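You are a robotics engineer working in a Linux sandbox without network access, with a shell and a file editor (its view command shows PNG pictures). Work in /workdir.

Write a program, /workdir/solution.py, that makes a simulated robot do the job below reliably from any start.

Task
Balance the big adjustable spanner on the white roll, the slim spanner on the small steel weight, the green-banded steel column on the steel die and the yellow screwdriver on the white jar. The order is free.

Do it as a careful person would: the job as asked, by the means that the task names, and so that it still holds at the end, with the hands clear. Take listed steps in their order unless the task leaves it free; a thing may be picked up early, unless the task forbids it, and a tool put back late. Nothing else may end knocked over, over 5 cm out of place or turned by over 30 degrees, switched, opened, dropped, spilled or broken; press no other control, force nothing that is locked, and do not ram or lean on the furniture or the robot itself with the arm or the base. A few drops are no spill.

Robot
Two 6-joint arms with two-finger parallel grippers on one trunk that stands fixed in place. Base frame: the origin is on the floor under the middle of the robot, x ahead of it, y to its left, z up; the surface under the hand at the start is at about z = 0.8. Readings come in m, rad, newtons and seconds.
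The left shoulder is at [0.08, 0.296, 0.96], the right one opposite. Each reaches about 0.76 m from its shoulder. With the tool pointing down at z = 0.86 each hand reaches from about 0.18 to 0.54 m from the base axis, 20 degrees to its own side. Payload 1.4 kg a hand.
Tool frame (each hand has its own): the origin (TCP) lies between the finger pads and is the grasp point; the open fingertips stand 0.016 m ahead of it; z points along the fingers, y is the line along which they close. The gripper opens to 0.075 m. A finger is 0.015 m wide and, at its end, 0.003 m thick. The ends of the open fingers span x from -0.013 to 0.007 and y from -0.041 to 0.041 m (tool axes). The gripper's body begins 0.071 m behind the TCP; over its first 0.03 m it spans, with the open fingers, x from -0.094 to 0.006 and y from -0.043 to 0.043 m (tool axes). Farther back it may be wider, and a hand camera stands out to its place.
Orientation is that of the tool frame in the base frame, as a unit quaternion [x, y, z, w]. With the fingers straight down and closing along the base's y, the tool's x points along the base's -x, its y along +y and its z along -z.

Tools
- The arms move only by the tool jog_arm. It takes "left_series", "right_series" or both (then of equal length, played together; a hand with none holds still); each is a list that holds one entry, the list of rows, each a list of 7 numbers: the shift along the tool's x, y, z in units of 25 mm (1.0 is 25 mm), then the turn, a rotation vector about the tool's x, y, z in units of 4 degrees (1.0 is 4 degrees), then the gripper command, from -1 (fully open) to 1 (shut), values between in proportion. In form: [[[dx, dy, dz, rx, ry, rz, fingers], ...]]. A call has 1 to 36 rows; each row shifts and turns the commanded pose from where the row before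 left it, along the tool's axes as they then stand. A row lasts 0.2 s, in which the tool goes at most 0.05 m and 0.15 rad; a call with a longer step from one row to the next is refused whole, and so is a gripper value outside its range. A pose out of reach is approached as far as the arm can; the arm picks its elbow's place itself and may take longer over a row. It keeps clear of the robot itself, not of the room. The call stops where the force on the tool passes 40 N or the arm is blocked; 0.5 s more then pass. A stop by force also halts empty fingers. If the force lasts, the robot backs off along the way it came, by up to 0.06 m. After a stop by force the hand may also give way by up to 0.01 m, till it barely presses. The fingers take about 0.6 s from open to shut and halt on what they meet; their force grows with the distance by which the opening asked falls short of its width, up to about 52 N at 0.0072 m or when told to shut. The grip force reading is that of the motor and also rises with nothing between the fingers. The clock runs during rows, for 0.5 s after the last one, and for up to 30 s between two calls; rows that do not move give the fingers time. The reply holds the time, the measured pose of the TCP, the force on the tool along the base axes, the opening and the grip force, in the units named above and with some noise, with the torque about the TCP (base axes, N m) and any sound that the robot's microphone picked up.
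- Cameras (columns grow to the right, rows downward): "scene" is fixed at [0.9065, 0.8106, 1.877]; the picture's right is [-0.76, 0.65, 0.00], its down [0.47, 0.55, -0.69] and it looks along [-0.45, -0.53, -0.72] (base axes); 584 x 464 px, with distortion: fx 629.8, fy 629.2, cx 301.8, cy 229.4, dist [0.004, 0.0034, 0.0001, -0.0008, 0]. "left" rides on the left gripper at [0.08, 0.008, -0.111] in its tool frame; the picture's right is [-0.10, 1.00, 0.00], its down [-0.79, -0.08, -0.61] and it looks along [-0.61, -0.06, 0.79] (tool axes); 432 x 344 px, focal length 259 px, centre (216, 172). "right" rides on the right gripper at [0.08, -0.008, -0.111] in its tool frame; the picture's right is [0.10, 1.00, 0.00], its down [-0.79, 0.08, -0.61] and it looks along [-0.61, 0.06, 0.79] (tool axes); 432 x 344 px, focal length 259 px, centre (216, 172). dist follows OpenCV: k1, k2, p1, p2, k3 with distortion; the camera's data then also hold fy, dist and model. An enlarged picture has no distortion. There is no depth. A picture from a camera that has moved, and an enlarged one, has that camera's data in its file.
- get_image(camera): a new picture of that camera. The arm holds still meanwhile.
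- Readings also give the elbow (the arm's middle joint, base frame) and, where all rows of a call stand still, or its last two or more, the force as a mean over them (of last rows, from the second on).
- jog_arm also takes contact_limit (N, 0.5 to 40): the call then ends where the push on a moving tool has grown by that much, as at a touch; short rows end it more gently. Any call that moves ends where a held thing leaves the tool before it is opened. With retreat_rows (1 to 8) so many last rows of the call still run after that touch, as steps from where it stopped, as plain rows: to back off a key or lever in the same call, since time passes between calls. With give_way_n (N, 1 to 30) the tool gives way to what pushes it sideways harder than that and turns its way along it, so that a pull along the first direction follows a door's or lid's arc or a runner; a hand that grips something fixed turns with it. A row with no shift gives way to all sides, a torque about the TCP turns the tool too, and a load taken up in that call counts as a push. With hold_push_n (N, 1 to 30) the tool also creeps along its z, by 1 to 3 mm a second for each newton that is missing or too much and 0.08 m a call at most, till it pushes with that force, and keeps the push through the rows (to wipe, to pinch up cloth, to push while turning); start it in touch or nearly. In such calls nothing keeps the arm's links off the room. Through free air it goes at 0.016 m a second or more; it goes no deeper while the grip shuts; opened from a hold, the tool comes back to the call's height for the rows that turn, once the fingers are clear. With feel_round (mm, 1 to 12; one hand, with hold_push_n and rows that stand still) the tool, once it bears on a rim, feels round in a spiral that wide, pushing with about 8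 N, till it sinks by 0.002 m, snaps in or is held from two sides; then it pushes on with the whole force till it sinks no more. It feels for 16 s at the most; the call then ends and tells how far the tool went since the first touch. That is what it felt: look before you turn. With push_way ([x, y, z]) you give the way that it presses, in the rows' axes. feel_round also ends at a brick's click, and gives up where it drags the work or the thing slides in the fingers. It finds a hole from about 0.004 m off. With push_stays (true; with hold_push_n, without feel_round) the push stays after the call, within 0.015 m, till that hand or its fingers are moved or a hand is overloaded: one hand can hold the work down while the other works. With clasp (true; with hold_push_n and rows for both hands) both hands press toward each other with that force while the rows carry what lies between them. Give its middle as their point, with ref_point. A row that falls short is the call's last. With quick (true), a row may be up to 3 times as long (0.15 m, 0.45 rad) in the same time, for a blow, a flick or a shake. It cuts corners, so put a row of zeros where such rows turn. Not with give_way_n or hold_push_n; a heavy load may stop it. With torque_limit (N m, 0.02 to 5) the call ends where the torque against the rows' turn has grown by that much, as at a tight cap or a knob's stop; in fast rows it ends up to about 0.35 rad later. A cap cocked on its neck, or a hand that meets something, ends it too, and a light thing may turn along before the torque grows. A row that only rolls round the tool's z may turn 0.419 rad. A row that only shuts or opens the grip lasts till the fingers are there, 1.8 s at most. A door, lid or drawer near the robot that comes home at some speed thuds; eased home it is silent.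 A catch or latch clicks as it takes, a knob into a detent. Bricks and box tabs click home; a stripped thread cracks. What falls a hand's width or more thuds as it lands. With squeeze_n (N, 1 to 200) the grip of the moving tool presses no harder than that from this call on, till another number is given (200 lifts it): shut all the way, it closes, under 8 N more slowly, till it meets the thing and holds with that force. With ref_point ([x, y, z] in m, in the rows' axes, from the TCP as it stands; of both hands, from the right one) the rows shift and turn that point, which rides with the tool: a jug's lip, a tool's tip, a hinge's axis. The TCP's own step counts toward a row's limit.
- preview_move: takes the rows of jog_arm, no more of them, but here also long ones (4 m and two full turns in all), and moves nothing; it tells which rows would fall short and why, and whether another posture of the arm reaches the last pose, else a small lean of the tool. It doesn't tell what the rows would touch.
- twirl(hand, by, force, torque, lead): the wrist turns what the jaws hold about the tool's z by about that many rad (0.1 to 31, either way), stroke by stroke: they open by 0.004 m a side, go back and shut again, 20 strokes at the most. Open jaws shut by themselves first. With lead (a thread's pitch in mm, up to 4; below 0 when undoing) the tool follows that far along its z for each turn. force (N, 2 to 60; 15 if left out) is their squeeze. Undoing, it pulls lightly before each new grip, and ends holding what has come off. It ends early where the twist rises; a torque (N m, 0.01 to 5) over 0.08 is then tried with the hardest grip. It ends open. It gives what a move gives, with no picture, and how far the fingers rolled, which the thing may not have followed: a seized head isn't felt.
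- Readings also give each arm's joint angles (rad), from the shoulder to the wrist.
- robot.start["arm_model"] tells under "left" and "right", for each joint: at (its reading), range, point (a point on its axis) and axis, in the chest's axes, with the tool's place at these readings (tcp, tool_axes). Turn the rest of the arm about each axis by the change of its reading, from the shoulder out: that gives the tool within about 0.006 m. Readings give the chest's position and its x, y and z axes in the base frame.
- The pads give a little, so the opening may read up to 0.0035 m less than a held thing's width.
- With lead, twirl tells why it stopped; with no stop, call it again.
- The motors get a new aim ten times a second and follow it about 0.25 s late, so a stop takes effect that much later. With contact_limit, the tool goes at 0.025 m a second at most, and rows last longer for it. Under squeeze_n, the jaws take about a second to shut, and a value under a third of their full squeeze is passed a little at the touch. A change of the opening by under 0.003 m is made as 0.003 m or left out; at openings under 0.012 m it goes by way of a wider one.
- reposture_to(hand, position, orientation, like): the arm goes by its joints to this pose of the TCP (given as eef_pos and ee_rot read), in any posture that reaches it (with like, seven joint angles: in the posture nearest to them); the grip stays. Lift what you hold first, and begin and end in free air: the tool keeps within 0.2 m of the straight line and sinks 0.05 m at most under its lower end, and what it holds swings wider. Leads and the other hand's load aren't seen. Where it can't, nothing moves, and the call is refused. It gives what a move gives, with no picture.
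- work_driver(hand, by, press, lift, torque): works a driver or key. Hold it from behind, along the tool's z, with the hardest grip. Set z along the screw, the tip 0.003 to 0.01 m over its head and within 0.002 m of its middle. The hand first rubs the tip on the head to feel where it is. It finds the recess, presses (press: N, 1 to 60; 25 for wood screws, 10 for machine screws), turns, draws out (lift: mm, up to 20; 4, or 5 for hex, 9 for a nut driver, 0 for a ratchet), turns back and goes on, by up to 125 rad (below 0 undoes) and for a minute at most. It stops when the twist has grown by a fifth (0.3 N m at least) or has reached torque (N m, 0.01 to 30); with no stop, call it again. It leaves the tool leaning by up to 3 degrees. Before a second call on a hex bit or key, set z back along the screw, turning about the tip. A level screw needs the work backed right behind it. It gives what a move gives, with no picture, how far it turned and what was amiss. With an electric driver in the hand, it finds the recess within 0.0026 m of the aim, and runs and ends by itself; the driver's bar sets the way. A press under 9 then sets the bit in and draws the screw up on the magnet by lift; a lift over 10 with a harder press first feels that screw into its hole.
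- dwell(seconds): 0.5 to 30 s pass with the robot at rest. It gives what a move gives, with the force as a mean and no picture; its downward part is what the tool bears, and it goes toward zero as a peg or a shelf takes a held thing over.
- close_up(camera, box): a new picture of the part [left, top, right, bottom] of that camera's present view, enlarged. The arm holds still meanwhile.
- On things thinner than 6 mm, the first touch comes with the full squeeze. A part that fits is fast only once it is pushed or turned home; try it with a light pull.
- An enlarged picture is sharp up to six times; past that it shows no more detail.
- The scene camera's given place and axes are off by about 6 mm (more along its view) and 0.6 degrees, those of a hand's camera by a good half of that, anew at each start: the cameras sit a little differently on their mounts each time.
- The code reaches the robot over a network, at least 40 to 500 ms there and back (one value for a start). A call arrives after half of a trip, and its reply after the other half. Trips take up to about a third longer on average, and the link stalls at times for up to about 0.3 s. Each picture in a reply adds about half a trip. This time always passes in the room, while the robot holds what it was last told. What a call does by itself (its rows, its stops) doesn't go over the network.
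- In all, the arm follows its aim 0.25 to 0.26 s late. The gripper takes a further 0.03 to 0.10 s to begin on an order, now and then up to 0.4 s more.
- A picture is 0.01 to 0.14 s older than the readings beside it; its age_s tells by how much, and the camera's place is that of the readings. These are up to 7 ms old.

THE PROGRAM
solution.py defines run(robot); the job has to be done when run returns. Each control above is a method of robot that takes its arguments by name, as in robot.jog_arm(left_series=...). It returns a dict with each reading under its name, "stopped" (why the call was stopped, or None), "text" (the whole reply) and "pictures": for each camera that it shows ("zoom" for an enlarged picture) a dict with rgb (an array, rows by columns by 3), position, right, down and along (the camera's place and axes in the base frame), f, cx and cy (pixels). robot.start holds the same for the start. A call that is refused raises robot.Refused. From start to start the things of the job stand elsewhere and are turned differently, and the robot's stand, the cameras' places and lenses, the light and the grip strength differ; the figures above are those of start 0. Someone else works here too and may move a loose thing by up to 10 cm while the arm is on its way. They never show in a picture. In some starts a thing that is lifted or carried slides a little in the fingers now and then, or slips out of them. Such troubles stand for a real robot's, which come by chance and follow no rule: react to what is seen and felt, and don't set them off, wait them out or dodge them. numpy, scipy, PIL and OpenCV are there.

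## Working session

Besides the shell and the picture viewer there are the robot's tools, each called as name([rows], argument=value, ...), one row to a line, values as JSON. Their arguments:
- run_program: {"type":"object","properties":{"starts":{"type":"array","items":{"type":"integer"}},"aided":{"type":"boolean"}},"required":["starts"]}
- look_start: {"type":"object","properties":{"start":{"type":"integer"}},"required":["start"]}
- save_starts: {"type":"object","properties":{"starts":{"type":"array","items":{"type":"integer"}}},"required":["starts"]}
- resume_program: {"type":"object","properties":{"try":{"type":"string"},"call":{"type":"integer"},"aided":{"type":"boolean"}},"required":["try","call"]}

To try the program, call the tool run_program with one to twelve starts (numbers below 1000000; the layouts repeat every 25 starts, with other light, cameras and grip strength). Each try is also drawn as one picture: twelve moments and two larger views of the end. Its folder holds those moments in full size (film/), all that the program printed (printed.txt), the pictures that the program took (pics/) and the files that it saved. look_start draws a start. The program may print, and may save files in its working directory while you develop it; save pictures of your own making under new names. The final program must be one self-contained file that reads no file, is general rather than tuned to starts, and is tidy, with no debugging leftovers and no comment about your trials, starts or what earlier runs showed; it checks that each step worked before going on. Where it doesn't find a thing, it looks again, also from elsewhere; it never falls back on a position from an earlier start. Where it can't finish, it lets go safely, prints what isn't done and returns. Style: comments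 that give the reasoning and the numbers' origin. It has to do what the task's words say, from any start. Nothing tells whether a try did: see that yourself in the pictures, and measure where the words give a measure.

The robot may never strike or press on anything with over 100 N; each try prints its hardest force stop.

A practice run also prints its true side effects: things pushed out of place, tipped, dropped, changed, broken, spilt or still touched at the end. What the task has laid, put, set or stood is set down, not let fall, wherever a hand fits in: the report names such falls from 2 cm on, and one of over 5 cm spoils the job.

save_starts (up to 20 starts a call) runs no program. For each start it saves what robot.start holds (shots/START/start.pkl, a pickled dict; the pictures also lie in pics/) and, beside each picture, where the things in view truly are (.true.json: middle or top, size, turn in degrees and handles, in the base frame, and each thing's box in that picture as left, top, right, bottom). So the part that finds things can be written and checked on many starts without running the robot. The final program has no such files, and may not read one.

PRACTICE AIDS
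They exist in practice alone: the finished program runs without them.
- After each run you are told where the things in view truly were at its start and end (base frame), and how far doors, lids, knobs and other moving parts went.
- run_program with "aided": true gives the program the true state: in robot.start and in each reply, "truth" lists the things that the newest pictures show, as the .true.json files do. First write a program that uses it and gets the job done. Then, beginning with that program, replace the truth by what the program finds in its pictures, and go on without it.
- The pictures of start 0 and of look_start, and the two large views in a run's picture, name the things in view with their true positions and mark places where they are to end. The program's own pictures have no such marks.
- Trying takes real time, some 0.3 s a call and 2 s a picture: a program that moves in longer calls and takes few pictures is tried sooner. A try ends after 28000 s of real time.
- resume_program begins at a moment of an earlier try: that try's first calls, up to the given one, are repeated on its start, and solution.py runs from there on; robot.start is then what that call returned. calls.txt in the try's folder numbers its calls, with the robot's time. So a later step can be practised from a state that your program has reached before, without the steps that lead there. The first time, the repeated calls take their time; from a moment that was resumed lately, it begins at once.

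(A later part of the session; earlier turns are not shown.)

```bash
cd /workdir; cat dev/src/30_vision.py dev/src/35_world.py dev/src/37_seek.py
```

```text
# ---------------------------------------------------------------------------------------------
# Pictures.

# Brightness and two colour differences, so that an edge between equally bright colours counts too.
OPPONENT = np.array([[.58, .58, .58], [-.6, 1.2, -.6], [.8, 0, -.8]])
CHANCE = .12                     # about what an edge response reads on the bare, mottled bench


def ramp(x, low, high):
    return np.clip((x - low) / (high - low), 0, 1)


class View:
    """A picture of one camera, made ready for finding edges."""

    def __init__(self, camera, picture):
        self.camera, self.rgb, self.f = camera, picture['rgb'], picture['f']
        self.centre = np.array([picture['cx'], picture['cy']]) - .5      # counted from a pixel's middle
        self.K = np.array([[self.f, 0, self.centre[0]], [0, self.f, self.centre[1]], [0, 0, 1]])
        if 'dist' in picture:
            lens = self.K.copy()
            lens[1, 1] = picture['fy']
            self.rgb = cv2.undistort(self.rgb, lens, np.array(picture['dist']), None, self.K)
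        self.size = np.array(self.rgb.shape[1::-1])
        axes = Rotation.from_matrix(np.c_[picture['right'], picture['down'], picture['along']])
        self.given = pose(axes.as_matrix(), picture['position'])
        # The root evens out the grain between bright and dark parts.
        image = cv2.GaussianBlur(cv2.transform(np.sqrt(self.rgb.astype('f4') + 10), OPPONENT), (0, 0), .9)
        self.gx, self.gy = cv2.Scharr(image, -1, 1, 0) / 32, cv2.Scharr(image, -1, 0, 1) / 32
        self.grain = float(np.median(norm(self.gx[::3, ::3], axis=2)))
        self.sharp = None

    def pixels(self, C):
        """Where points given in the camera's axes show."""
        return self.centre + self.f * C[..., :2] / np.maximum(C[..., 2:], 5 * MM)

    def holds(self, uv, border=4):
        return ((uv >= border) & (uv < self.size - border)).all(-1)

    def cover(self, hulls, grow):
        """A mask of what the convex hulls (camera axes) hide, grown by some pixels."""
        mask = np.zeros(self.size[::-1], 'u1')
        for hull in hulls:
            if hull[:, 2].max() > 20 * MM:
                outline = cv2.convexHull(np.clip(self.pixels(hull), -2e4, 2e4).round().astype('i4'))
                cv2.fillConvexPoly(mask, outline, 1)
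        return cv2.dilate(mask, np.ones((2 * grow + 1,) * 2, 'u1'))

    def colours(self):
        """Maps, from 0 to 1, of green, yellow, red and white; the ramps begin above any colour cast."""
        r, g, b = cv2.split(cv2.GaussianBlur(self.rgb.astype('f4'), (0, 0), 1) + 10)
        return [ramp(1 - np.maximum(r, b) / g, .04, .16), ramp((np.minimum(r, g) - b) / g, .22, .4),
                ramp(1 - np.maximum(g, b) / r, .17, .3), ramp(np.minimum(g, r) / np.median(g), 1.1, 1.6)]

    def responses(self, blur, mask):
        """Maps, from 0 to 1, of edges in eight directions and of four colours, `blur` pixels wide."""
        if self.sharp is None:
            xx, xy, yy = ((a * b).sum(2) for a, b in ((self.gx, self.gx), (self.gx, self.gy), (self.gy, self.gy)))
            self.sharp = []
            for angle in np.arange(8) * math.pi / 8:
                c, s = math.cos(angle), math.sin(angle)
                across = np.sqrt(np.maximum(c * c * xx + 2 * c * s * xy + s * s * yy, 0))
                along = np.sqrt(np.maximum(xx + yy - across ** 2, 0))
                # Soft slopes, such as those of shadows and sheen, are taken off.
                edge = np.maximum(across - 1.5 * along - .7 * cv2.GaussianBlur(across, (0, 0), 3), 0)
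                self.sharp.append(edge / (edge + 4 * self.grain + .2))
            self.sharp += self.colours()
        widen = np.ones((2 * round(blur / 2) + 1,) * 2, 'u1')
        maps = np.array([cv2.GaussianBlur(cv2.dilate(m, widen) if k < GREEN else m, (0, 0), max(.6, .45 * blur))
                         for k, m in enumerate(self.sharp)], 'f4')
        maps[:, mask > 0] = CHANCE
        return maps

    def nearest_edges(self, uv, normals, spread):
        """For each point: how far along its normal the likeliest edge lies, and how clear that is."""
        reach = int(2.5 * spread) + 5
        tangents = normals[:, ::-1] * [1, -1]
        line = uv[:, None] + np.arange(-reach, reach + 1)[:, None] * normals[:, None]
        gx = gy = 0
        for side in (-2, 0, 2):
            where = (line + side * tangents[:, None]).astype('f4')
            gx = gx + cv2.remap(self.gx, where, None, cv2.INTER_LINEAR) / 3
            gy = gy + cv2.remap(self.gy, where, None, cv2.INTER_LINEAR) / 3
        across, along = (abs(gx * d[:, None, :1] + gy * d[:, None, 1:]) for d in (normals, tangents))
        g = norm(across * (across ** 2 / (across ** 2 + 2 * along ** 2 + 1e-9)) ** 2, axis=2)
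        a, b, c = g[:, :-2], g[:, 1:-1], g[:, 2:]
        offset = np.arange(1 - reach, reach) + np.clip(.5 * (a - c) / np.minimum(a - 2 * b + c, -1e-9), -.5, .5)
        peak = np.maximum(b - np.minimum(np.roll(b, 3, 1), np.roll(b, -3, 1)), 0) * ((b >= a) & (b > c))
        clear = peak / (peak + 4 * self.grain + .1) * np.exp(-.5 * (offset / spread) ** 2)
        best = np.arange(len(uv)), clear.argmax(1)
        return offset[best], clear[best]


class Outline:
    """The edges that a thing shows to a camera; T is the thing's pose in the camera's axes."""

    def __init__(self, view, edges, T, paint=None):
        self.view, self.paint = view, paint
        self.P, self.D, self.W = edges
        self.place(T)

    def place(self, T):
        self.T, self.C = T, at(T, self.P)
        self.uv = self.view.pixels(self.C)
        d = self.D @ T[:3, :3].T
        d = d[:, :2] - self.C[:, :2] * d[:, 2:] / np.maximum(self.C[:, 2:], 5 * MM)
        self.normals = unit(d)[:, ::-1] * [1, -1]
        # The dots of an edge that points at the camera crowd together and count for less.
        self.weights = self.W * np.minimum(norm(d, axis=1), 1) * (self.C[:, 2] > 20 * MM)

    def keep_clear_of(self, mask):
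        """Drops what is hidden or outside the picture; `shown` is the share that is left."""
        keep = self.view.holds(self.uv) & (self.weights > 0)
        keep[keep] = mask[self.uv[keep, 1].astype(int), self.uv[keep, 0].astype(int)] == 0
        self.shown = self.W[keep].sum() / self.W.sum()
        self.P, self.D, self.W = self.P[keep], self.D[keep], self.W[keep]
        self.place(self.T)
        return self

    def template(self):
        """Points (camera axes), the response map to be read at each, and weights that make a perfect score 1."""
        C, W = self.C, self.weights / max(self.weights.sum(), 1e-9)
        maps = np.round(np.arctan2(self.normals[:, 1], self.normals[:, 0]) * 8 / math.pi).astype(int) % 8
        if self.paint:
            colour, spots, bare = self.paint
            C = np.vstack([C, at(self.T, np.array([*spots, *bare]) * MM)])
            maps = np.r_[maps, [colour] * (len(spots) + len(bare))]
            W = np.r_[.75 * W, [.25 / len(spots)] * len(spots), [-.06] * len(bare)]
        return C, maps, W

    def rightly_painted(self):
        """Whether a banded thing has its colour on its bands alone; a green pen has much the column's outline."""
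        if not self.paint or not self.paint.bare:
            return True
        colour, spots, bare = self.paint
        uv = self.view.pixels(at(self.T, np.array([*spots, *bare]) * MM))
        u, v = np.clip(uv.round().astype(int), 0, self.view.size - 1).T
        found = self.view.colours()[colour - GREEN][v, u]
        return found[:len(spots)].mean() > .2 > found[len(spots):].mean()

    def match(self, spread):
        """Normal equations for the twist (camera axes) that lays the outline on the picture's edges.

        Edges are sought some `spread` mm to each side.  `quality` is the share of them that is there.
        """
        pixels = max(1., spread * MM * self.view.f / np.median(self.C[:, 2]))
        offset, clear = self.view.nearest_edges(self.uv, self.normals, pixels)
        self.quality = (clear * self.weights).sum() / max(self.weights.sum(), 1e-9)
        depth = np.maximum(self.C[:, 2:], 5 * MM)
        a = self.view.f / depth * np.c_[self.normals, -(self.normals * self.C[:, :2]).sum(1) / depth[:, 0]]
        J, w = np.c_[a, np.cross(self.C, a)], clear * self.weights / pixels ** 2
        return J.T @ (J * w[:, None]), J.T @ (w * offset)


# ---------------------------------------------------------------------------------------------
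# What is known.

SEEN = .3        # share of a thing's edges that counts as seeing it; a wrong place gives up to about .2
FINGERS = 'fingers'
# How far the readings may be off (mm, degrees).  The cameras' figures are the task's.  An arm's
# error, measured against the things on the bench, is a shift and tilt of its base plus an offset
# in each joint; what these leave over ("drift") changes slowly with the posture.
SCENE_ERROR = sigmas((6, 6, 10), .7)
ARM_ERRORS = {'base': sigmas(6, (.6, .9, .2)), 'joints': np.array([.8, 1.2, 1.2, 2, 1.5, 2.5]) * DEG,
              'drift': sigmas(1.2, .3), 'mount': sigmas((2.5, 2.5, 5), .25)}


class World:
    """One Gaussian over small corrections to the poses of the things, the arms and the cameras."""

    def __init__(self, start):
        keys = ['scene', *SHAPES, *itertools.product(SIDE, ARM_ERRORS)]
        self.slot = {key: slice(6 * k, 6 * k + 6) for k, key in enumerate(keys)}
        self.x, self.P = np.zeros(6 * len(keys)), np.eye(6 * len(keys)) * MM ** 2
        self.anchor = {}         # a thing's pose before its correction, in the room or in its holder
        self.holder = {}         # the hand that holds a thing
        self.shape = dict(SHAPES)
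        self.forget('scene', SCENE_ERROR)
        self.mount, self.q, self.opening = {}, {}, {}
        for hand in SIDE:
            for kind, sigma in ARM_ERRORS.items():
                self.forget((hand, kind), sigma)
            reading = read_pose(start, hand)
            self.mount[hand] = inv(reading) @ View(hand, start['pictures'][hand]).given
            self.q[hand], self.opening[hand] = inverse(hand, reading), start[hand + '_grip_width']

    def save(self):
        return [part.copy() for part in (self.x, self.P, self.anchor, self.holder, self.shape)]

    def restore(self, saved):
        self.x, self.P, self.anchor, self.holder, self.shape = (part.copy() for part in saved)

    def forget(self, key, sigma):
        s = self.slot[key]
        self.x[s] = self.P[s] = self.P[:, s] = 0
        self.P[s, s] = np.diag(sigma ** 2)

    def loosen(self, key, sigma, pivot=(0, 0, 0)):
        """Allows for a further shift, and a turn about the pivot."""
        A = np.diag(sigma)
        A[:3, 3:] = np.cross(pivot, A[3:, 3:]).T
        self.P[self.slot[key], self.slot[key]] += A @ A.T

    def loosen_along(self, name, way):
        """Allows for a further shift of a thing along one line, given in its own axes."""
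        self.P[self.slot[name], self.slot[name]][:3, :3] += np.outer(way, way)

    def put(self, name, T, sigma, hand=None):
        """Notes that a thing is at about this pose in the room, held by this hand if one is given."""
        self.anchor[name], self.holder[name] = inv(self.tool(hand)) @ T if hand else T, hand
        self.forget(name, sigma)

    def moved(self, hand, reading):
        """Takes a new reading of an arm; its drift is half forgotten over half a radian."""
        q = inverse(hand, reading)
        if q is None:
            return
        kept, s = math.exp(-norm(q - self.q[hand]) / .7), self.slot[hand, 'drift']
        self.q[hand] = q
        self.x[s] *= kept
        self.P[s] *= kept
        self.P[:, s] *= kept
        self.loosen((hand, 'drift'), ARM_ERRORS['drift'] * math.sqrt(1 - kept ** 2))

    def base(self, hand, x):
        return shift(SHOULDER[hand]) @ twist(x[self.slot[hand, 'base']]) @ shift(-SHOULDER[hand])

    def tool(self, hand, q=None, x=None):
        """Where the tool truly is when the joints read q."""
        q, x = self.q[hand] if q is None else q, self.x if x is None else x
        return (self.base(hand, x) @ forward(hand, q + x[self.slot[hand, 'joints']])
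                @ twist(x[self.slot[hand, 'drift']]))

    def joints_for(self, hand, T):
        """What the joints must read for the tool to be truly at T; None if it is out of reach."""
        q = inverse(hand, inv(self.base(hand, self.x)) @ T @ inv(twist(self.x[self.slot[hand, 'drift']])))
        return None if q is None else q - self.x[self.slot[hand, 'joints']]

    def camera(self, view, x=None):
        x = self.x if x is None else x
        if view.camera == 'scene':
            return view.given @ twist(x[self.slot['scene']])
        return self.tool(view.camera, x=x) @ self.lens(view.camera, x)

    def lens(self, hand, x=None):
        """A hand camera's pose in its tool's axes."""
        return self.mount[hand] @ twist((self.x if x is None else x)[self.slot[hand, 'mount']])

    def thing(self, name, x=None):
        x = self.x if x is None else x
        T = self.anchor[name] @ twist(x[self.slot[name]])
        return self.tool(self.holder[name], x=x) @ T if self.holder[name] else T

    def in_hand(self, name):
        return self.anchor[name] @ twist(self.x[self.slot[name]])

    def relative(self, view, name, x):
        if name == FINGERS:
            return inv(self.lens(view.camera, x))
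        return inv(self.camera(view, x)) @ self.thing(name, x)

    def jacobian(self, view, name, x):
        """How the corrections move a thing before a camera, as twists in the camera's axes."""
        owners = {view.camera, name, self.holder.get(name)}
        back, J = inv(self.relative(view, name, x)), np.zeros((6, len(x)))
        for key, s in self.slot.items():
            if key in owners or key[0] in owners:
                for k in range(s.start, s.stop):
                    nudged = x.copy()
                    nudged[k] += 1e-6
                    d = self.relative(view, name, nudged) @ back
                    J[:, k] = d[0, 3], d[1, 3], d[2, 3], d[2, 1], d[0, 2], d[1, 0]
        return J / 1e-6

    def gripper_mask(self, view, x=None):
        """A mask of what the robot itself hides in a view."""
        if view.camera != 'scene':
            T = inv(self.lens(view.camera, x))
            return view.cover([at(T, hull) for hull in gripper_hulls(self.opening[view.camera])], 2 + int(view.f / 250))
        hulls = []
        for hand in SIDE:
            T, joint = self.tool(hand, x=x), box(*[(-45, 45)] * 3)
            hulls += [at(T, hull) for hull in gripper_hulls(self.opening[hand]) + [WRIST_HULL, STALK_HULL]]
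            hulls.append(np.vstack([joint + at(T, -TOOL - WRIST * Z), joint + elbow(hand, self.q[hand])]))
        return view.cover([at(inv(self.camera(view, x)), hull) for hull in hulls], 1 + int(view.f / 700))

    def taken(self, view):
        """A mask of what the gripper and the known things take up in a view."""
        hulls = [at(self.relative(view, name, self.x), hull) for name in self.anchor for hull in self.shape[name].hulls]
        return self.gripper_mask(view) | view.cover(hulls, 3)

    def outlines(self, view, names, x):
        """The named things' outlines, less what the gripper and the things in front of them hide."""
        if names == [FINGERS]:
            outline = Outline(view, finger_edges(self.opening[view.camera]), self.relative(view, FINGERS, x))
            return {FINGERS: outline.keep_clear_of(view.cover([], 0))}
        poses = {name: self.relative(view, name, x) for name in self.anchor}

        def rank(name):          # seen from above, raised tools hide supports, and supports hide lying tools
            raised = self.thing(name, x)[2, 3] > BENCH + 30 * MM
            return (not self.holder[name], not raised, name in SUPPORT, poses[name][2, 3])

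        mask, found = self.gripper_mask(view, x), {}
        for name in sorted(poses, key=rank):
            shape, T = self.shape[name], poses[name]
            uv = view.pixels(at(T, shape.points))
            if (uv.max(0) < 0).any() or (uv.min(0) > view.size).any():
                continue
            if name in names:
                outline = Outline(view, shape.edges(inv(T)[:3, 3]), T, shape.paint).keep_clear_of(mask)
                if outline.shown > .15 and outline.weights.sum() > 12:
                    found[name] = outline
            mask = mask | view.cover([at(T, hull) for hull in shape.hulls], 3)
        return found

    def guesses(self, view, names):
        """Likely corrections, found by trying thousands of them on ever sharper response maps."""
        outlines = self.outlines(view, names, self.x)
        if not outlines:
            return []
        root = np.linalg.cholesky(self.P + 1e-14 * np.eye(len(self.x)))
        parts = []
        for name, outline in outlines.items():
            C, maps, W = outline.template()
            if name != FINGERS and outline.paint:
                W = W * np.where(maps < GREEN, outline.shown ** .5, 1)
            few = (np.arange(len(C)) % (1 + len(C) // 90) == 0) | (maps >= GREEN)
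            C, maps, W = C[few], maps[few], np.where(maps < GREEN, W * (1 + len(W) // 90), W)[few]
            T = self.jacobian(view, name, self.x) @ root
            dC = T[:3].T + np.cross(T[3:].T, C[:, None])
            move = view.f / C[:, None, 2:] * (dC[..., :2] - C[:, None, :2] / C[:, None, 2:] * dC[..., 2:])
            parts.append((view.pixels(C), maps, W, move * view.holds(view.pixels(C))[:, None, None]))
        uv, maps, W, move = map(np.concatenate, zip(*parts))
        # Only the few ways in which the outlines can move by a pixel or more need trying.
        flat = move.transpose(0, 2, 1).reshape(-1, len(self.x))
        _, size, ways = np.linalg.svd(flat / math.sqrt(len(uv)), full_matrices=False)
        ways, size = ways[size > .7][:10], size[size > .7][:10]
        if not len(size):
            return [self.x]
        flat, random = (flat @ ways.T).astype('f4'), np.random.default_rng(0)
        blur = min(5., max(2., size[0] / 3))
        mask = view.cover([], 0) if names == [FINGERS] else self.gripper_mask(view)
        tries = 1.3 * random.standard_normal((int(min(8000, 200 * np.prod(1 + size / blur))), len(size)))
        for blur in blur, max(2., .7 * blur), 2., 1.2:
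            responses = view.responses(blur, mask)
            responses[:, [0, -1]] = responses[:, :, [0, -1]] = CHANCE
            scores = np.zeros(len(tries))
            for k in range(0, len(tries), 1000):
                where = (tries[k:k + 1000].astype('f4') @ flat.T).reshape(-1, len(uv), 2) + (uv + .5).astype('f4')
                u, v = np.moveaxis(np.clip(where.astype('i4'), 0, view.size - 1), -1, 0)
                scores[k:k + 1000] = responses[maps, v, u] @ W
            scores -= .004 * (tries ** 2).sum(1)
            best = []
            for z in tries[np.argsort(-scores)[:600]]:
                if len(best) < 12 and all(norm((z - other) * size) > 1.5 * blur for other in best):
                    best.append(z)
            step = np.minimum(.6 * blur / size, .6)
            tries = np.vstack([best, np.repeat(best, 150, 0) + step * random.standard_normal((150 * len(best), len(size)))])
        return [self.x + root @ (z @ ways) for z in best[:3]]

    def fit(self, view, names, x, spreads):
        """Gauss-Newton from x on the edges and the prior: the corrections, their covariance, the outlines."""
        outlines = self.outlines(view, names, x)
        J = {name: self.jacobian(view, name, x) for name in outlines}
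        prior = H = inv(self.P)
        for spread in spreads:
            H, g = prior.copy(), prior @ (self.x - x)
            for name, outline in outlines.items():
                outline.place(self.relative(view, name, x))
                Hk, gk = outline.match(spread)
                H += J[name].T @ Hk @ J[name]
                g += J[name].T @ gk
            x = x + np.linalg.solve(H, g)
        P = inv(H)
        return x, (P + P.T) / 2, outlines

    def observe(self, view, names=None, search=True):
        """Learns from a picture.  Returns the outlines of the things that it should show, with quality."""
        names = list(self.anchor) if names is None else names

        def merit(fitted):
            x, _, outlines = fitted
            surprise = (x - self.x) @ np.linalg.solve(self.P, x - self.x)
            return sum((o.quality - CHANCE) * o.shown ** .5 for o in outlines.values()) - .003 * surprise

        starts = self.guesses(view, names) if search else [self.x]
        if not starts:
            return {}
        x, _, outlines = max((self.fit(view, names, x, (1.5, 1.2, 1, .7, .5, .5, .3)) for x in starts), key=merit)
        seen = [name for name, outline in outlines.items() if outline.quality > SEEN]
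        if seen:
            self.x, self.P, better = self.fit(view, seen, x, (.7, .5, .3, .3))
            outlines.update(better)
        return outlines


# ---------------------------------------------------------------------------------------------
# Finding a thing anew.

WORK_AREA = np.array([(.22, -.76), (.76, .64)])    # corners of the part of the bench that a hand reaches


def on_bench(xy, yaw=0.):
    return pose(rot(yaw * Z), [*xy, BENCH])


def lie(shape, pitch=0., height=0.):
    """A thing's pose over the spot where it lies: flat, or with one end raised, or on top of something."""
    R = rot(pitch * Y)
    return pose(R, (height - (shape.points @ R[2]).min() if pitch else height + shape.rest) * Z)


class Seeker:
    """Slides a thing's outline over the bench, at every turn, in one picture."""
    STEP = 2.5 * MM
    LAYER = 15 * MM              # an outline is split into layers this thick, each slid in its own plane
    RIM = 50                     # steps by which the longest tool reaches beyond its middle

    def __init__(self, world, view, area, mask):
        self.view, self.camera, self.low = view, world.camera(view), area[0]
        self.cells = np.ceil((area[1] - area[0]) / self.STEP).astype(int) + 1
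        self.distance = norm(np.r_[area.mean(0), BENCH] - self.camera[:3, 3])
        self.responses = view.responses(self.STEP * view.f / self.distance, mask)
        self.planes = {}

    def plane(self, kind, layer):
        if (kind, layer) not in self.planes:
            corner = np.r_[self.low - self.RIM * self.STEP, BENCH + (layer + .4) * self.LAYER]
            H = self.view.K @ self.camera[:3, :3].T @ np.c_[self.STEP * X, self.STEP * Y, corner - self.camera[:3, 3]]
            size = tuple(int(n) for n in self.cells + 2 * self.RIM)
            flat = cv2.warpPerspective(self.responses[kind], H, size, borderValue=CHANCE,
                                       flags=cv2.INTER_LINEAR | cv2.WARP_INVERSE_MAP)
            rows, columns = np.ogrid[:size[1], :size[0]]
            flat[H[2, 0] * columns + H[2, 1] * rows + H[2, 2] < 20 * MM] = CHANCE     # behind the camera
            self.planes[kind, layer] = flat
        return self.planes[kind, layer]

    def places(self, shape, lying, yaws):
        """The likeliest poses of a thing that lies like this, with their scores."""
        eye = self.camera[:3, 3]
        best, turn = np.zeros((2, *self.cells[::-1]), 'f4')
        # An outline changes with the line of sight, so the area is taken in patches some 25 degrees wide.
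        cuts = [np.linspace(0, n, int(n * self.STEP / (.45 * self.distance)) + 2).astype(int) for n in self.cells]
        for (x0, x1), (y0, y1) in itertools.product(*(zip(cut, cut[1:]) for cut in cuts)):
            middle = self.low + self.STEP * np.array([x0 + x1, y0 + y1]) / 2
            if not self.view.holds(self.view.pixels(at(inv(self.camera), [*middle, BENCH])), -self.view.f / 2):
                continue
            for yaw in yaws:
                T = inv(self.camera) @ on_bench(middle, yaw) @ lying
                C, kinds, W = Outline(self.view, shape.edges(inv(T)[:3, 3]), T, shape.paint).template()
                P = at(self.camera, C)
                layers = np.maximum((P[:, 2] - BENCH) // self.LAYER, 0).astype(int)
                P = eye + (P - eye) * ((BENCH + (layers + .4) * self.LAYER - eye[2]) / (P[:, 2] - eye[2]))[:, None]
                steps = np.clip(np.round((P[:, :2] - middle) / self.STEP), -self.RIM, self.RIM).astype(int) + self.RIM
                score = np.zeros((y1 - y0, x1 - x0), 'f4')
                for (i, j), kind, layer, w in zip(steps, kinds, layers, W):
                    score = cv2.scaleAdd(self.plane(kind, layer)[y0 + j:y1 + j, x0 + i:x1 + i], w, score)
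                turn[y0:y1, x0:x1][score > best[y0:y1, x0:x1]] = yaw
                best[y0:y1, x0:x1] = np.maximum(best[y0:y1, x0:x1], score)
        found = []
        for _ in range(15):
            j, i = np.unravel_index(best.argmax(), best.shape)
            found.append((float(best[j, i]), on_bench(self.low + self.STEP * np.array([i, j]), turn[j, i]) @ lying))
            cv2.circle(best, (int(i), int(j)), 4, 0, -1)
        return found


def mosaic(tiles):
    """One picture from four enlarged quarters (the top left first), and a mask of their seams."""
    first = tiles[0]
    height, width = first['rgb'].shape[:2]
    rgb, seams = np.zeros((2 * height, 2 * width, 3), 'u1'), np.ones((2 * height, 2 * width), 'u1')
    for tile in tiles:
        k = first['f'] / tile['f']
        move = np.array([[k, 0, first['cx'] - k * tile['cx']], [0, k, first['cy'] - k * tile['cy']]])
        cv2.warpAffine(tile['rgb'], move, rgb.shape[1::-1], rgb, borderMode=cv2.BORDER_TRANSPARENT)
        inner = np.pad(np.ones(np.array(tile['rgb'].shape[:2]) - 8, 'u1'), 4)
        seams[cv2.warpAffine(inner, move, rgb.shape[1::-1]) > 0] = 0
    return dict(first, rgb=rgb), seams
```

```bash
cd /workdir; cat dev/src/40_plan.py dev/src/50_arm.py
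```

```text
# ---------------------------------------------------------------------------------------------
# Planning: how to hold each tool, at what turn to leave it, and in which order.

class Handling:
    """How a tool is held and laid (mm along its x, unless said otherwise).

    balance: the point that goes over the middle of the support.
    grips:   where it may be held, and at what cost: with the hand's camera toward its -x end, and its +x end.
    width:   what the fingers measure there.
    tips:    height of the fingertips over its underside while they shut.
    under:   how far below its origin it meets the support.
    tilts:   sideways leans of the hand (degrees) that its section allows.
    """

    def __init__(self, balance, grips, width, tips, under, tilts=(0,)):
        self.balance, self.width, self.tips, self.under = balance * MM, width * MM, tips * MM, under * MM
        self.grips = [(flip, x * MM, cost) for flip in (0, 1) for x, cost in grips[flip].items()]
        self.tilts, self.opening = np.array(tilts) * DEG, self.width + 18 * MM


# The thin tools are best held beyond their balance point: the fingers then pass beside the narrow
# support, and the camera has it in view.  The other grips are for tight places and long reaches.
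HANDLING = {
    BIG: Handling(24, ({4: 0, -15: 2, -35: 5}, {12: 0, -10: 2, -35: 5}), width=20.5, tips=1.5, under=6.5),
    SLIM: Handling(7, ({28: 0, -17: 2, 42: 3, -35: 4}, {-14: 0, 31: 2, -32: 3}), width=13.5, tips=0, under=1.8),
    COLUMN: Handling(0, ({18: 0, -18: 3, 38: 3}, {-18: 0, 18: 3, -38: 3}), width=12, tips=1.5, under=7,
                     tilts=(0, -8, 8, -15, 15)),
    DRIVER: Handling(-30, ({-50: 0, -65: 2, -85: 5},) * 2, width=31, tips=7, under=15.5,
                     tilts=(0, -8, 8, -16, 16, -23, 23)),
}
PAD = np.array([1, 0, 12]) * MM          # the middle of what grips, in tool axes
RISE = 30 * MM                           # the straight stretch above every grasp and every support
AWKWARD, RECKLESS = 8, 45                # costs from which a move is avoided, and not made at all
PARKED = np.array([-1.55, .1, 1.65, 1.35, 1.57, 0])      # swung out to the side, over the floor


def fingertips(opening):
    return np.array([(x, side * (opening / 2 / MM + y), z)
                     for x, z in ((7, 16), (-8, 12)) for y in (0, 3) for side in (1, -1)]) * MM


@functools.lru_cache(maxsize=64)
def hand_points(opening):
    """Points on the outside of the hand, in tool axes."""
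    points = []
    for z, far, thick in ((16, -4, 3), (4, -16, 5), (-12, -29, 8), (-30, -44, 15), (-50, -60, 23), (-66, -60, 25)):
        points += [(x, side * (opening / 2 / MM + y), z) for x in np.linspace(far, 7, 2 + int(-far / 15))
                   for y in (0, thick) for side in (1, -1)]
    points += itertools.product(np.linspace(-94, 8, 7), np.linspace(-60, 60, 7), (-71,))      # body and rail
    points += itertools.product((-94, -44, 8), (-45, 0, 45), (-105, -150, -200))              # motor and wrist
    points += itertools.product((30, 55, 75, 100), (-25, 0, 25), (-98, -130))                 # camera on its stalk
    return np.array(points) * MM


@functools.lru_cache
def beads(name):
    """A tool as a row of balls: middles and radii."""
    rows = {BIG: [(-97, 11), (25, 12), (45, 23), (82, 27)], SLIM: [(-77, 11), (-60, 7), (50, 9), (73, 15)],
            COLUMN: [(-73, 7), (73, 7)], DRIVER: [(-94, 17), (-45, 16), (-10, 13), (5, 4), (100, 4)]}[name]
    x, radius = np.array(rows).T * MM
    along = np.linspace(x[0], x[-1], 21)
    return np.outer(along, X), np.interp(along, x, radius)


@functools.lru_cache
def tool_points(name):
    middles, radii = beads(name)
    thick = np.minimum(radii, SHAPES[name].top)
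    return np.vstack([middles + np.outer(r, way) for r, way in ((radii, Y), (radii, -Y), (thick, -Z))]
                     + [middles[[0, -1]] + np.outer(radii[[0, -1]] * [-1, 1], X)])


def sweep(name, T, grasp):
    """What a tool at T and the open hand at it take up."""
    return np.vstack([at(T @ grasp, hand_points(HANDLING[name].opening)), at(T, tool_points(name))])


def gap(points, name, T):
    """The least distance from the points to a thing at pose T."""
    local, shape = at(inv(T), points), SHAPES[name]
    if name in SUPPORT:
        middles, radii = beads(name)
        aside = (np.hypot(local[:, :1] - middles[:, 0], local[:, 1:2]) - radii).min(1)
        over = abs(local[:, 2]) - shape.top
    else:
        aside, over = np.hypot(local[:, 0], local[:, 1]) - shape.radius, local[:, 2] - shape.top
    return float((np.hypot(np.maximum(aside, 0), np.maximum(over, 0)) + np.minimum(np.maximum(aside, over), 0)).min())


def crowding(distance):
    """The cost of passing this near to something: nothing from 30 mm on, prohibitive under about 6 mm."""
    return (max(0., 30 * MM - distance) / (18 * MM)) ** 2 + 20 * max(0., 1 - distance / (8 * MM))


def grasp_pose(name, flip, grip, lean, tilt):
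    """The tool frame in a lying thing's axes: leaning along the thing, and tilted across it."""
    how = HANDLING[name]
    R = rot(flip * math.pi * Z) @ rot(tilt * X) @ rot(-lean * Y) @ DOWN
    # Tilted, the hand can come down only till its lower finger, still open, is at the bench.
    z = max(how.tips - (fingertips(0) @ R[2]).min(), -(fingertips(how.opening) @ R[2]).min())
    z -= SHAPES[name].rest
    # The thing's axis stays midway between the pads.
    return pose(R, [grip - R[0] @ PAD, -z * math.tan(tilt) * (-1) ** flip, z])


def squared(name, grasp):
    """The hand's pose in a tool's axes once the pads have shut on it: flat flanks turn to meet them."""
    across = grasp[:3, 1]
    goal = unit(across * [0, 1, name == DRIVER])
    T = pose(rot(np.cross(across, goal)), np.zeros(3)) @ shift(-grasp[0, 3] * X) @ grasp
    return shift(grasp[0, 3] * X - goal * (goal @ T[:3, 3])) @ T


def resting_pose(name, support, yaw):
    """A tool lying level on its support, which stands at the pose `support`."""
    how = HANDLING[name]
    top = support[:3, 3] + (SHAPES[SUPPORT[name]].top + how.under) * Z
    return pose(rot(yaw * Z), top) @ shift(-how.balance * X)


Hold = collections.namedtuple('Hold', 'cost hand grasp held')       # the hand's pose before and after it shuts
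Move = collections.namedtuple('Move', 'cost name hold end final')   # to the support if final, else to the bench


class Planner:
    def __init__(self, world):
        self.world = world
        self.ground = np.zeros((0, 2), 'f4')     # outline of the stretch of bench on which the things were found

    def note_free_ground(self, name):
        """The things were laid clear of the monitors and the oven, so the ground that they span is free."""
        points = at(self.world.thing(name), SHAPES[name].points)[:, :2].astype('f4')
        self.ground = cv2.convexHull(np.vstack([self.ground, points]))[:, 0]

    def trespass(self, points):
        """The cost of reaching out beyond that ground; there is open floor on the robot's side."""
        if not len(self.ground):
            return 0.
        low, high = self.ground.min(0), self.ground.max(0)
        x, y = points[points[:, 0] > low[0], :2].T
        return (max(0., np.r_[0, x - high[0], y - high[1], low[1] - y].max() - 20 * MM) / (40 * MM)) ** 2

    def strain(self, hand, T):
        """The cost of working at T: the arm is least exact near its limits and needs room to correct."""
        least = slack(self.world.joints_for(hand, T))
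        if least > .06:
            least = min(least, slack(self.world.joints_for(hand, shift(RISE * Z) @ T)))
        return math.inf if least <= .06 else (max(0., .3 - least) / .14) ** 2

    def squeeze(self, points, others):
        """The cost of taking up these points among the other things."""
        return self.trespass(points) + sum(crowding(gap(points, other, self.world.thing(other))) for other in others)

    def holds(self, name, T=None):
        """The ways to hold a tool, cheapest first; with T, those in which it can be taken up from there."""
        how, found = HANDLING[name], []
        points = hand_points(how.opening)
        for (flip, grip, cost), lean, tilt in itertools.product(how.grips, np.arange(-20, 45, 5) * DEG, how.tilts):
            grasp = grasp_pose(name, flip, grip, lean, tilt)
            cost += (lean / DEG / (30 if lean > 0 else 15)) ** 2 + (tilt / DEG / (14 if name == DRIVER else 9)) ** 2
            for hand in SIDE:
                extra = 0 if T is None else self.strain(hand, T @ grasp)
                if T is not None and extra < math.inf:
                    height = at(T @ grasp, points)[:, 2] - BENCH
                    extra += crowding(height[points[:, 2] < -40 * MM].min()) + max(0., -height.min() / MM - 2)
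                found.append(Hold(cost + extra, hand, grasp, squared(name, grasp)))
        return sorted((hold for hold in found if hold.cost < math.inf), key=lambda hold: hold.cost)

    def moves(self, name, start, holds, others):
        """The best ways to bring a tool from `start` (if given) to its support, each ending at a different turn."""
        support, best, least = self.world.thing(SUPPORT[name]), {}, math.inf
        points = hand_points(HANDLING[name].opening)
        for hold in holds:
            if hold.cost > least + 4:
                break
            if norm(support[:2, 3] - SHOULDER[hold.hand][:2]) > .74:
                continue
            cost = hold.cost + (0 if start is None else self.squeeze(at(start @ hold.grasp, points), others))
            for yaw in np.arange(0, 360, 10) * DEG:
                end, bound = resting_pose(name, support, yaw), best[yaw].cost if yaw in best else least + 4
                total = cost + self.strain(hold.hand, end @ hold.held) if cost < bound else math.inf
                if total < bound:
                    total += self.squeeze(sweep(name, end, hold.held), set(others) - {SUPPORT[name]})
                if total < bound:
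                    best[yaw], least = Move(total, name, hold, end, True), min(least, total)
        return sorted(best.values(), key=lambda move: move.cost)[:24]

    def stopover(self, name, start, holds):
        """The best way to lay a tool on the bench, where some hand can take it on to its support."""
        others = set(self.world.anchor) - {name}
        points = hand_points(HANDLING[name].opening)
        if start is not None:
            holds = sorted((hold._replace(cost=hold.cost + self.squeeze(at(start @ hold.grasp, points), others))
                            for hold in holds), key=lambda hold: hold.cost)[:8]
        onward = self.moves(name, None, self.holds(name), others) if SUPPORT[name] in others else []
        options = []
        # Both hands reach this part of the bench, and the pen, the mouse and the keyboard lie beyond it.
        for x, y, yaw in itertools.product(np.arange(.36, .54, .03), np.arange(-.42, .33, .03), np.arange(0, 360, 30) * DEG):
            end = on_bench((x, y), yaw) @ lie(SHAPES[name])
            body = at(end, tool_points(name))
            if min(cv2.pointPolygonTest(self.ground, p.tolist(), True) for p in body[-2:, :2]) < -20 * MM:
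                continue
            cost, hold = min(((hold.cost + self.strain(hold.hand, end @ hold.held), hold) for hold in holds), key=lambda o: o[0])
            if cost < math.inf:
                options.append((cost + self.squeeze(body, others) + 4 * norm(end[:2, 3] - self.world.thing(name)[:2, 3]), hold, end))
        best = None
        for cost, hold, end in sorted(options, key=lambda option: option[0])[:300]:
            cost += self.squeeze(at(end @ hold.held, points), others)
            cost += min([30.] + [move.cost + self.strain(move.hold.hand, end @ move.hold.grasp) for move in onward])
            if best is None or cost < best.cost:
                best = Move(cost, name, hold, end, False)
        return best

    def next_move(self, names):
        """The first move of the cheapest order, counting how each tool is in the others' way before and after."""
        lying = {name: self.world.thing(name) for name in names}
        holds = {name: self.holds(name, lying[name]) for name in names}
        moves = {name: self.moves(name, lying[name], holds[name], set(self.world.anchor) - set(names)) for name in names}
        easy = [name for name in names if moves[name] and moves[name][0].cost < AWKWARD]
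        if easy:
            return self.best_order({name: moves[name] for name in easy}, set(names) - set(easy))
        options = [move for name in names for move in moves[name][:1]]
        options += [self.stopover(name, lying[name], holds[name]) for name in names if holds[name]]
        return min((move for move in options if move and move.cost < RECKLESS),
                   key=lambda move: move.cost + 3 * (not move.final), default=None)

    def best_order(self, moves, others):
        names = list(moves)
        sweeps = {name: [np.vstack([sweep(name, self.world.thing(name), move.hold.grasp), sweep(name, move.end, move.hold.held)])
                         for move in moves[name]] for name in names}

        def spread(table, *axes):
            """Lays a table of costs along its tools' axes of the table of all choices."""
            table = np.array(table).transpose(np.argsort([names.index(name) for name in axes]))
            return table.reshape([len(moves[name]) if name in axes else 1 for name in names])

        def passing(name, other):
            return np.array([crowding(gap(points, other, self.world.thing(other))) for points in sweeps[name]])

        before = {}              # what it costs to do a before b
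        for a, b in itertools.permutations(names, 2):
            placed = [[crowding(gap(points, a, move.end) - 10 * MM) for points in sweeps[b]] for move in moves[a]]
            before[a, b] = spread(passing(a, b), a) + spread(placed, a, b)
        alone = sum(spread(sum((passing(name, other) for other in others), np.array([move.cost for move in moves[name]])), name)
                    for name in names)
        options = []
        for order in itertools.permutations(names):
            # The column is the easiest to upset, so it is best left till late.
            total = alone + sum(before[pair] + .3 * (pair[0] == COLUMN) for pair in itertools.combinations(order, 2))
            choice = np.unravel_index(total.argmin(), total.shape)
            options.append((total.min(), [moves[name][choice[names.index(name)]] for name in order]))
        return min(options, key=lambda option: option[0])[1][0]

    def above(self, hand, T, height):
        """Joint angles for the pose T raised by `height`: drawn in or leant outward if it must be."""
        out = unit((T[:3, 3] - SHOULDER[hand]) * [1, 1, 0])
        changes = sorted(itertools.product(range(0, 160, 8), range(-30, 45, 3)), key=lambda c: c[0] / 8 + abs(c[1]) / 2)
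        for inward, lean in changes:
            R = rot(lean * DEG * np.cross(out, Z)) @ T[:3, :3]
            q = self.world.joints_for(hand, pose(R, T[:3, 3] + height * Z - inward * MM * out))
            if slack(q) > .04:
                return q
        return None

    def viewpoint(self, hand, T, height, aside=0.):
        """Joint angles at that height over the pose T, from where the camera has T in view above the fingertips."""
        for lean in sorted(range(-45, 50, 5), key=abs):
            R = T[:3, :3] @ rot(lean * DEG * Y)
            sight = R @ rot(-20 * DEG * Y) @ Z
            if sight[2] < -.6:
                q = self.world.joints_for(hand, pose(R, T[:3, 3] + height * sight / sight[2] + aside * R[:, 1]))
                if slack(q) > .08:
                    return q
        return self.above(hand, T, height)

    def route(self, hand, q_from, q_to, load, least):
        """Postures from one to the other: the lowest way, from the height `least` up, that passes the things widely."""
        world = self.world
        points = hand_points(world.opening[hand])
        if load:
            points = np.vstack([points, at(world.in_hand(load), tool_points(load))])
        others = [(name, world.thing(name)) for name in world.anchor if name != load]
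        ends = [world.tool(hand, q) for q in (q_from, q_to)]

        def risk(q):
            T = world.tool(hand, q)
            P = at(T, points)
            nearest = min([P[:, 2].min() - BENCH] + [gap(P, name, T) for name, T in others])
            # A tool is not carried toward the bench's front edge, lest it slip there.
            brink = max(0., min(end[0, 3] for end in ends) - T[0, 3]) / (10 * MM) if load else 0
            return crowding(nearest) + self.trespass(P) + brink

        allowed, options = max(risk(q_from), risk(q_to)), [(math.inf, [q_from, q_to])]
        for level, tuck in itertools.product([least] + [z for z in np.arange(.86, 1.03, .02) if z > least], (0, .5, 1)):
            via = [q if T[2, 3] >= level else self.above(hand, T, level - T[2, 3]) for q, T in zip((q_from, q_to), ends)]
            if any(q is None for q in via):
                continue
            middle = (via[0] + via[1]) / 2
            middle[1:4] += tuck * (PARKED - middle)[1:4]
            way = [q_from, via[0], middle, via[1], q_to]
            worst = max(risk(a + (b - a) * t) for a, b in zip(way, way[1:])
                        for t in np.linspace(0, 1, 2 + int(abs(b - a).max() / .05)))
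            options.append((max(worst - allowed, 0) + 4 * (level - least) * (level > ends[0][2, 3]) + .2 * tuck, way))
            if options[-1][0] == 0:
                break
        return min(options, key=lambda option: option[0])[1]


# ---------------------------------------------------------------------------------------------
# Moving an arm and looking through its camera.

HELD_UP = 25 * MM                # twice as far as friction and a load keep the tool from its command


class Trouble(Exception):
    """A step did not work out; the message says what was seen or felt."""


class OutOfReach(Trouble):
    def __init__(self, hand):
        super().__init__('a pose is out of the %s arm\'s reach' % hand)


class Arm:
    """The joints are soft and have friction, so every goal is reached by the readings, in steps."""

    def __init__(self, robot, world, hand):
        self.robot, self.world, self.hand = robot, world, hand
        self.reading = read_pose(robot.start, hand)
        self.command = self.reading.copy()       # rows are steps from the commanded pose, so it is tracked
        self.fingers = -1.
        self.load = None                         # the tool in this hand

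    @property
    def q(self):
        return self.world.q[self.hand]

    @property
    def opening(self):
        return self.world.opening[self.hand]

    @property
    def tool(self):
        return self.world.tool(self.hand)

    def reaches(self, T):
        """Whether T may be commanded.  Beyond its reach the controller would keep a pose of its own."""
        return slack(inverse(self.hand, T)) > min(0., slack(inverse(self.hand, self.command))) - .02

    def play(self, poses):
        """Commands the poses one after another, a row for each."""
        if not all(map(self.reaches, poses)):
            raise OutOfReach(self.hand)
        for first in range(0, len(poses), 36):
            rows, command = [], self.command
            for T in poses[first:first + 36]:
                step, command = inv(command) @ T, T
                rows.append(np.r_[step[:3, 3] / (25 * MM), rotvec(step[:3, :3]) / (4 * DEG), self.fingers].tolist())
            try:
                reply = self.robot.jog_arm(**{self.hand + '_series': [rows]})
            except self.robot.Refused as refusal:
                raise Trouble('a move was refused: %s' % refusal)
            self.reading = read_pose(reply, self.hand)
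            self.command = self.reading if reply['stopped'] else command
            self.world.moved(self.hand, self.reading)
            self.world.opening[self.hand] = reply[self.hand + '_grip_width']
            if reply['stopped']:
                raise Trouble(reply['stopped'])

    def travel(self, way, speed):
        """Goes through the postures, straight in the joints, at some m/s, easing in and out."""
        corners = [self.command]
        for a, b in zip(way, way[1:]):
            corners += [forward(self.hand, a + (b - a) * t) for t in np.linspace(0, 1, 2 + int(abs(b - a).max() / .05))[1:]]
        steps = [inv(a) @ b for a, b in zip(corners, corners[1:])]
        steps = [np.r_[step[:3, 3], rotvec(step[:3, :3])] for step in steps]
        # A row lasts 0.2 s; a turn counts as the way of a point 0.25 m out.
        rows = np.cumsum([0] + [max(norm(step[:3]), .25 * norm(step[3:]), 1e-6) / (.2 * speed) for step in steps])
        pace = np.r_[.3, .6, np.ones(int(rows[-1])), .6, .3]
        where = np.interp(np.cumsum(pace) / pace.sum() * rows[-1], rows, np.arange(len(rows)))
        index = np.minimum(where.astype(int), len(steps) - 1)
        self.play([corners[k] @ twist((t - k) * steps[k]) for k, t in zip(index, where)])
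        if norm(self.command[:3, 3] - self.reading[:3, 3]) > HELD_UP:
            self.command = self.reading
            raise Trouble('the %s hand has not got to where it was sent' % self.hand)

    def aim(self, T):
        """The reading at which the tool is truly at T."""
        q = self.world.joints_for(self.hand, T)
        if slack(q) < 0:
            raise OutOfReach(self.hand)
        return forward(self.hand, q)

    def nudge(self, move, R=None, pace=8 * MM):
        """Shifts the command by `move` (base axes) and turns it to R, at `pace` a row."""
        turn = np.zeros(3) if R is None else rotvec(R @ self.command[:3, :3].T)
        n = 1 + int(max(norm(move) / pace, norm(turn) / (6 * pace)))
        self.play([pose(rot(turn * t) @ self.command[:3, :3], self.command[:3, 3] + move * t) for t in np.arange(1, n + 1) / n])

    def rise(self, height):
        """Goes straight up, as far as it reaches.  The command's first 10 mm or so only take up friction."""
        goal = self.reading[2, 3] + height
        for extra in 10 * MM, 3 * MM:
            step = goal - self.reading[2, 3] + extra
            while step > 0 and not self.reaches(shift(step * Z) @ self.command):
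                step -= 3 * MM
            if step > 0 and self.reading[2, 3] < goal - 4 * MM:
                self.nudge(step * Z, pace=6 * MM)

    def descend(self, T, within):
        """Comes down to T through free air in ever shorter steps, correcting sideways as it goes."""
        goal = self.aim(T)
        for _ in range(20):
            error = goal[:3, 3] - self.reading[:3, 3]
            height, aside = -error[2], norm(error[:2])
            if height < MM and aside < within:
                return
            if norm(self.command[:3, 3] - self.reading[:3, 3]) > HELD_UP:
                raise Trouble('the %s hand is held up on its way down' % self.hand)
            # The last mm of the way down are kept until the tool is over its goal.
            spare = height - 2 * max(0., aside - within)
            step = min(height, 1.2 * MM) if height < 2.4 * MM else min(height / 2, 12 * MM)
            self.nudge(np.r_[.75 * error[:2], -step if spare > 0 or height < -2 * MM else 0], goal[:3, :3], pace=6 * MM)
            if height < 0 and aside < 1.5 * within:
                return

    def touch(self, T, beyond=0.):
        """Creeps down the last few mm to T, or that far beyond.  True if the tool comes to bear on something before.

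        While it sinks freely, the tool trails its command by a steady amount.  Where it falls 3 mm
        further behind it presses with a few N; that much is then taken back, so that the arm does
        not spring when the fingers open.
        """
        goal, behind, sunk = self.aim(T), 0., MM
        for _ in range(30):
            error = goal[:3, 3] - self.reading[:3, 3]
            if error[2] > beyond - .4 * MM:
                return False
            aside = np.clip(.6 * error[:2], -.6 * MM, .6 * MM) * (sunk > .4 * MM)      # never drag what is touched
            was = self.reading[2, 3]
            self.nudge(np.r_[aside, -1.2 * MM])
            sunk = max(0., was - self.reading[2, 3])
            behind = max(0., behind + 1.2 * MM - 1.5 * sunk)
            if behind > np.interp(-error[2], (3 * MM, 6 * MM), (3 * MM, 8 * MM)):    # higher up it may be friction
                break
        self.nudge(behind * Z)
        return True

    def set_fingers(self, opening):
        """The opening that goes with the next rows."""
        self.fingers = float(1 - 2 * min(opening, 75 * MM) / (75 * MM))

    def grip(self, opening):
        self.set_fingers(opening)
        self.play([self.command] * 3)

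    def view(self):
        return View(self.hand, self.robot.get_image(camera=self.hand)['pictures'][self.hand])


def enlarged(robot, view, pixels, most=4.):
    """A new, enlarged picture of the part of a view that holds these pixels."""
    pixels = np.clip(pixels, 0, view.size)
    low, high = pixels.min(0) - 8, pixels.max(0) + 8
    size = view.size * np.clip(((high - low) / view.size).max(), 1 / most, 1)
    corner = np.clip((low + high - size) / 2, 0, view.size - size)
    reply = robot.close_up(camera=view.camera, box=[int(v) for v in (*corner, *(corner + size))])
    return View(view.camera, reply['pictures']['zoom'])
```

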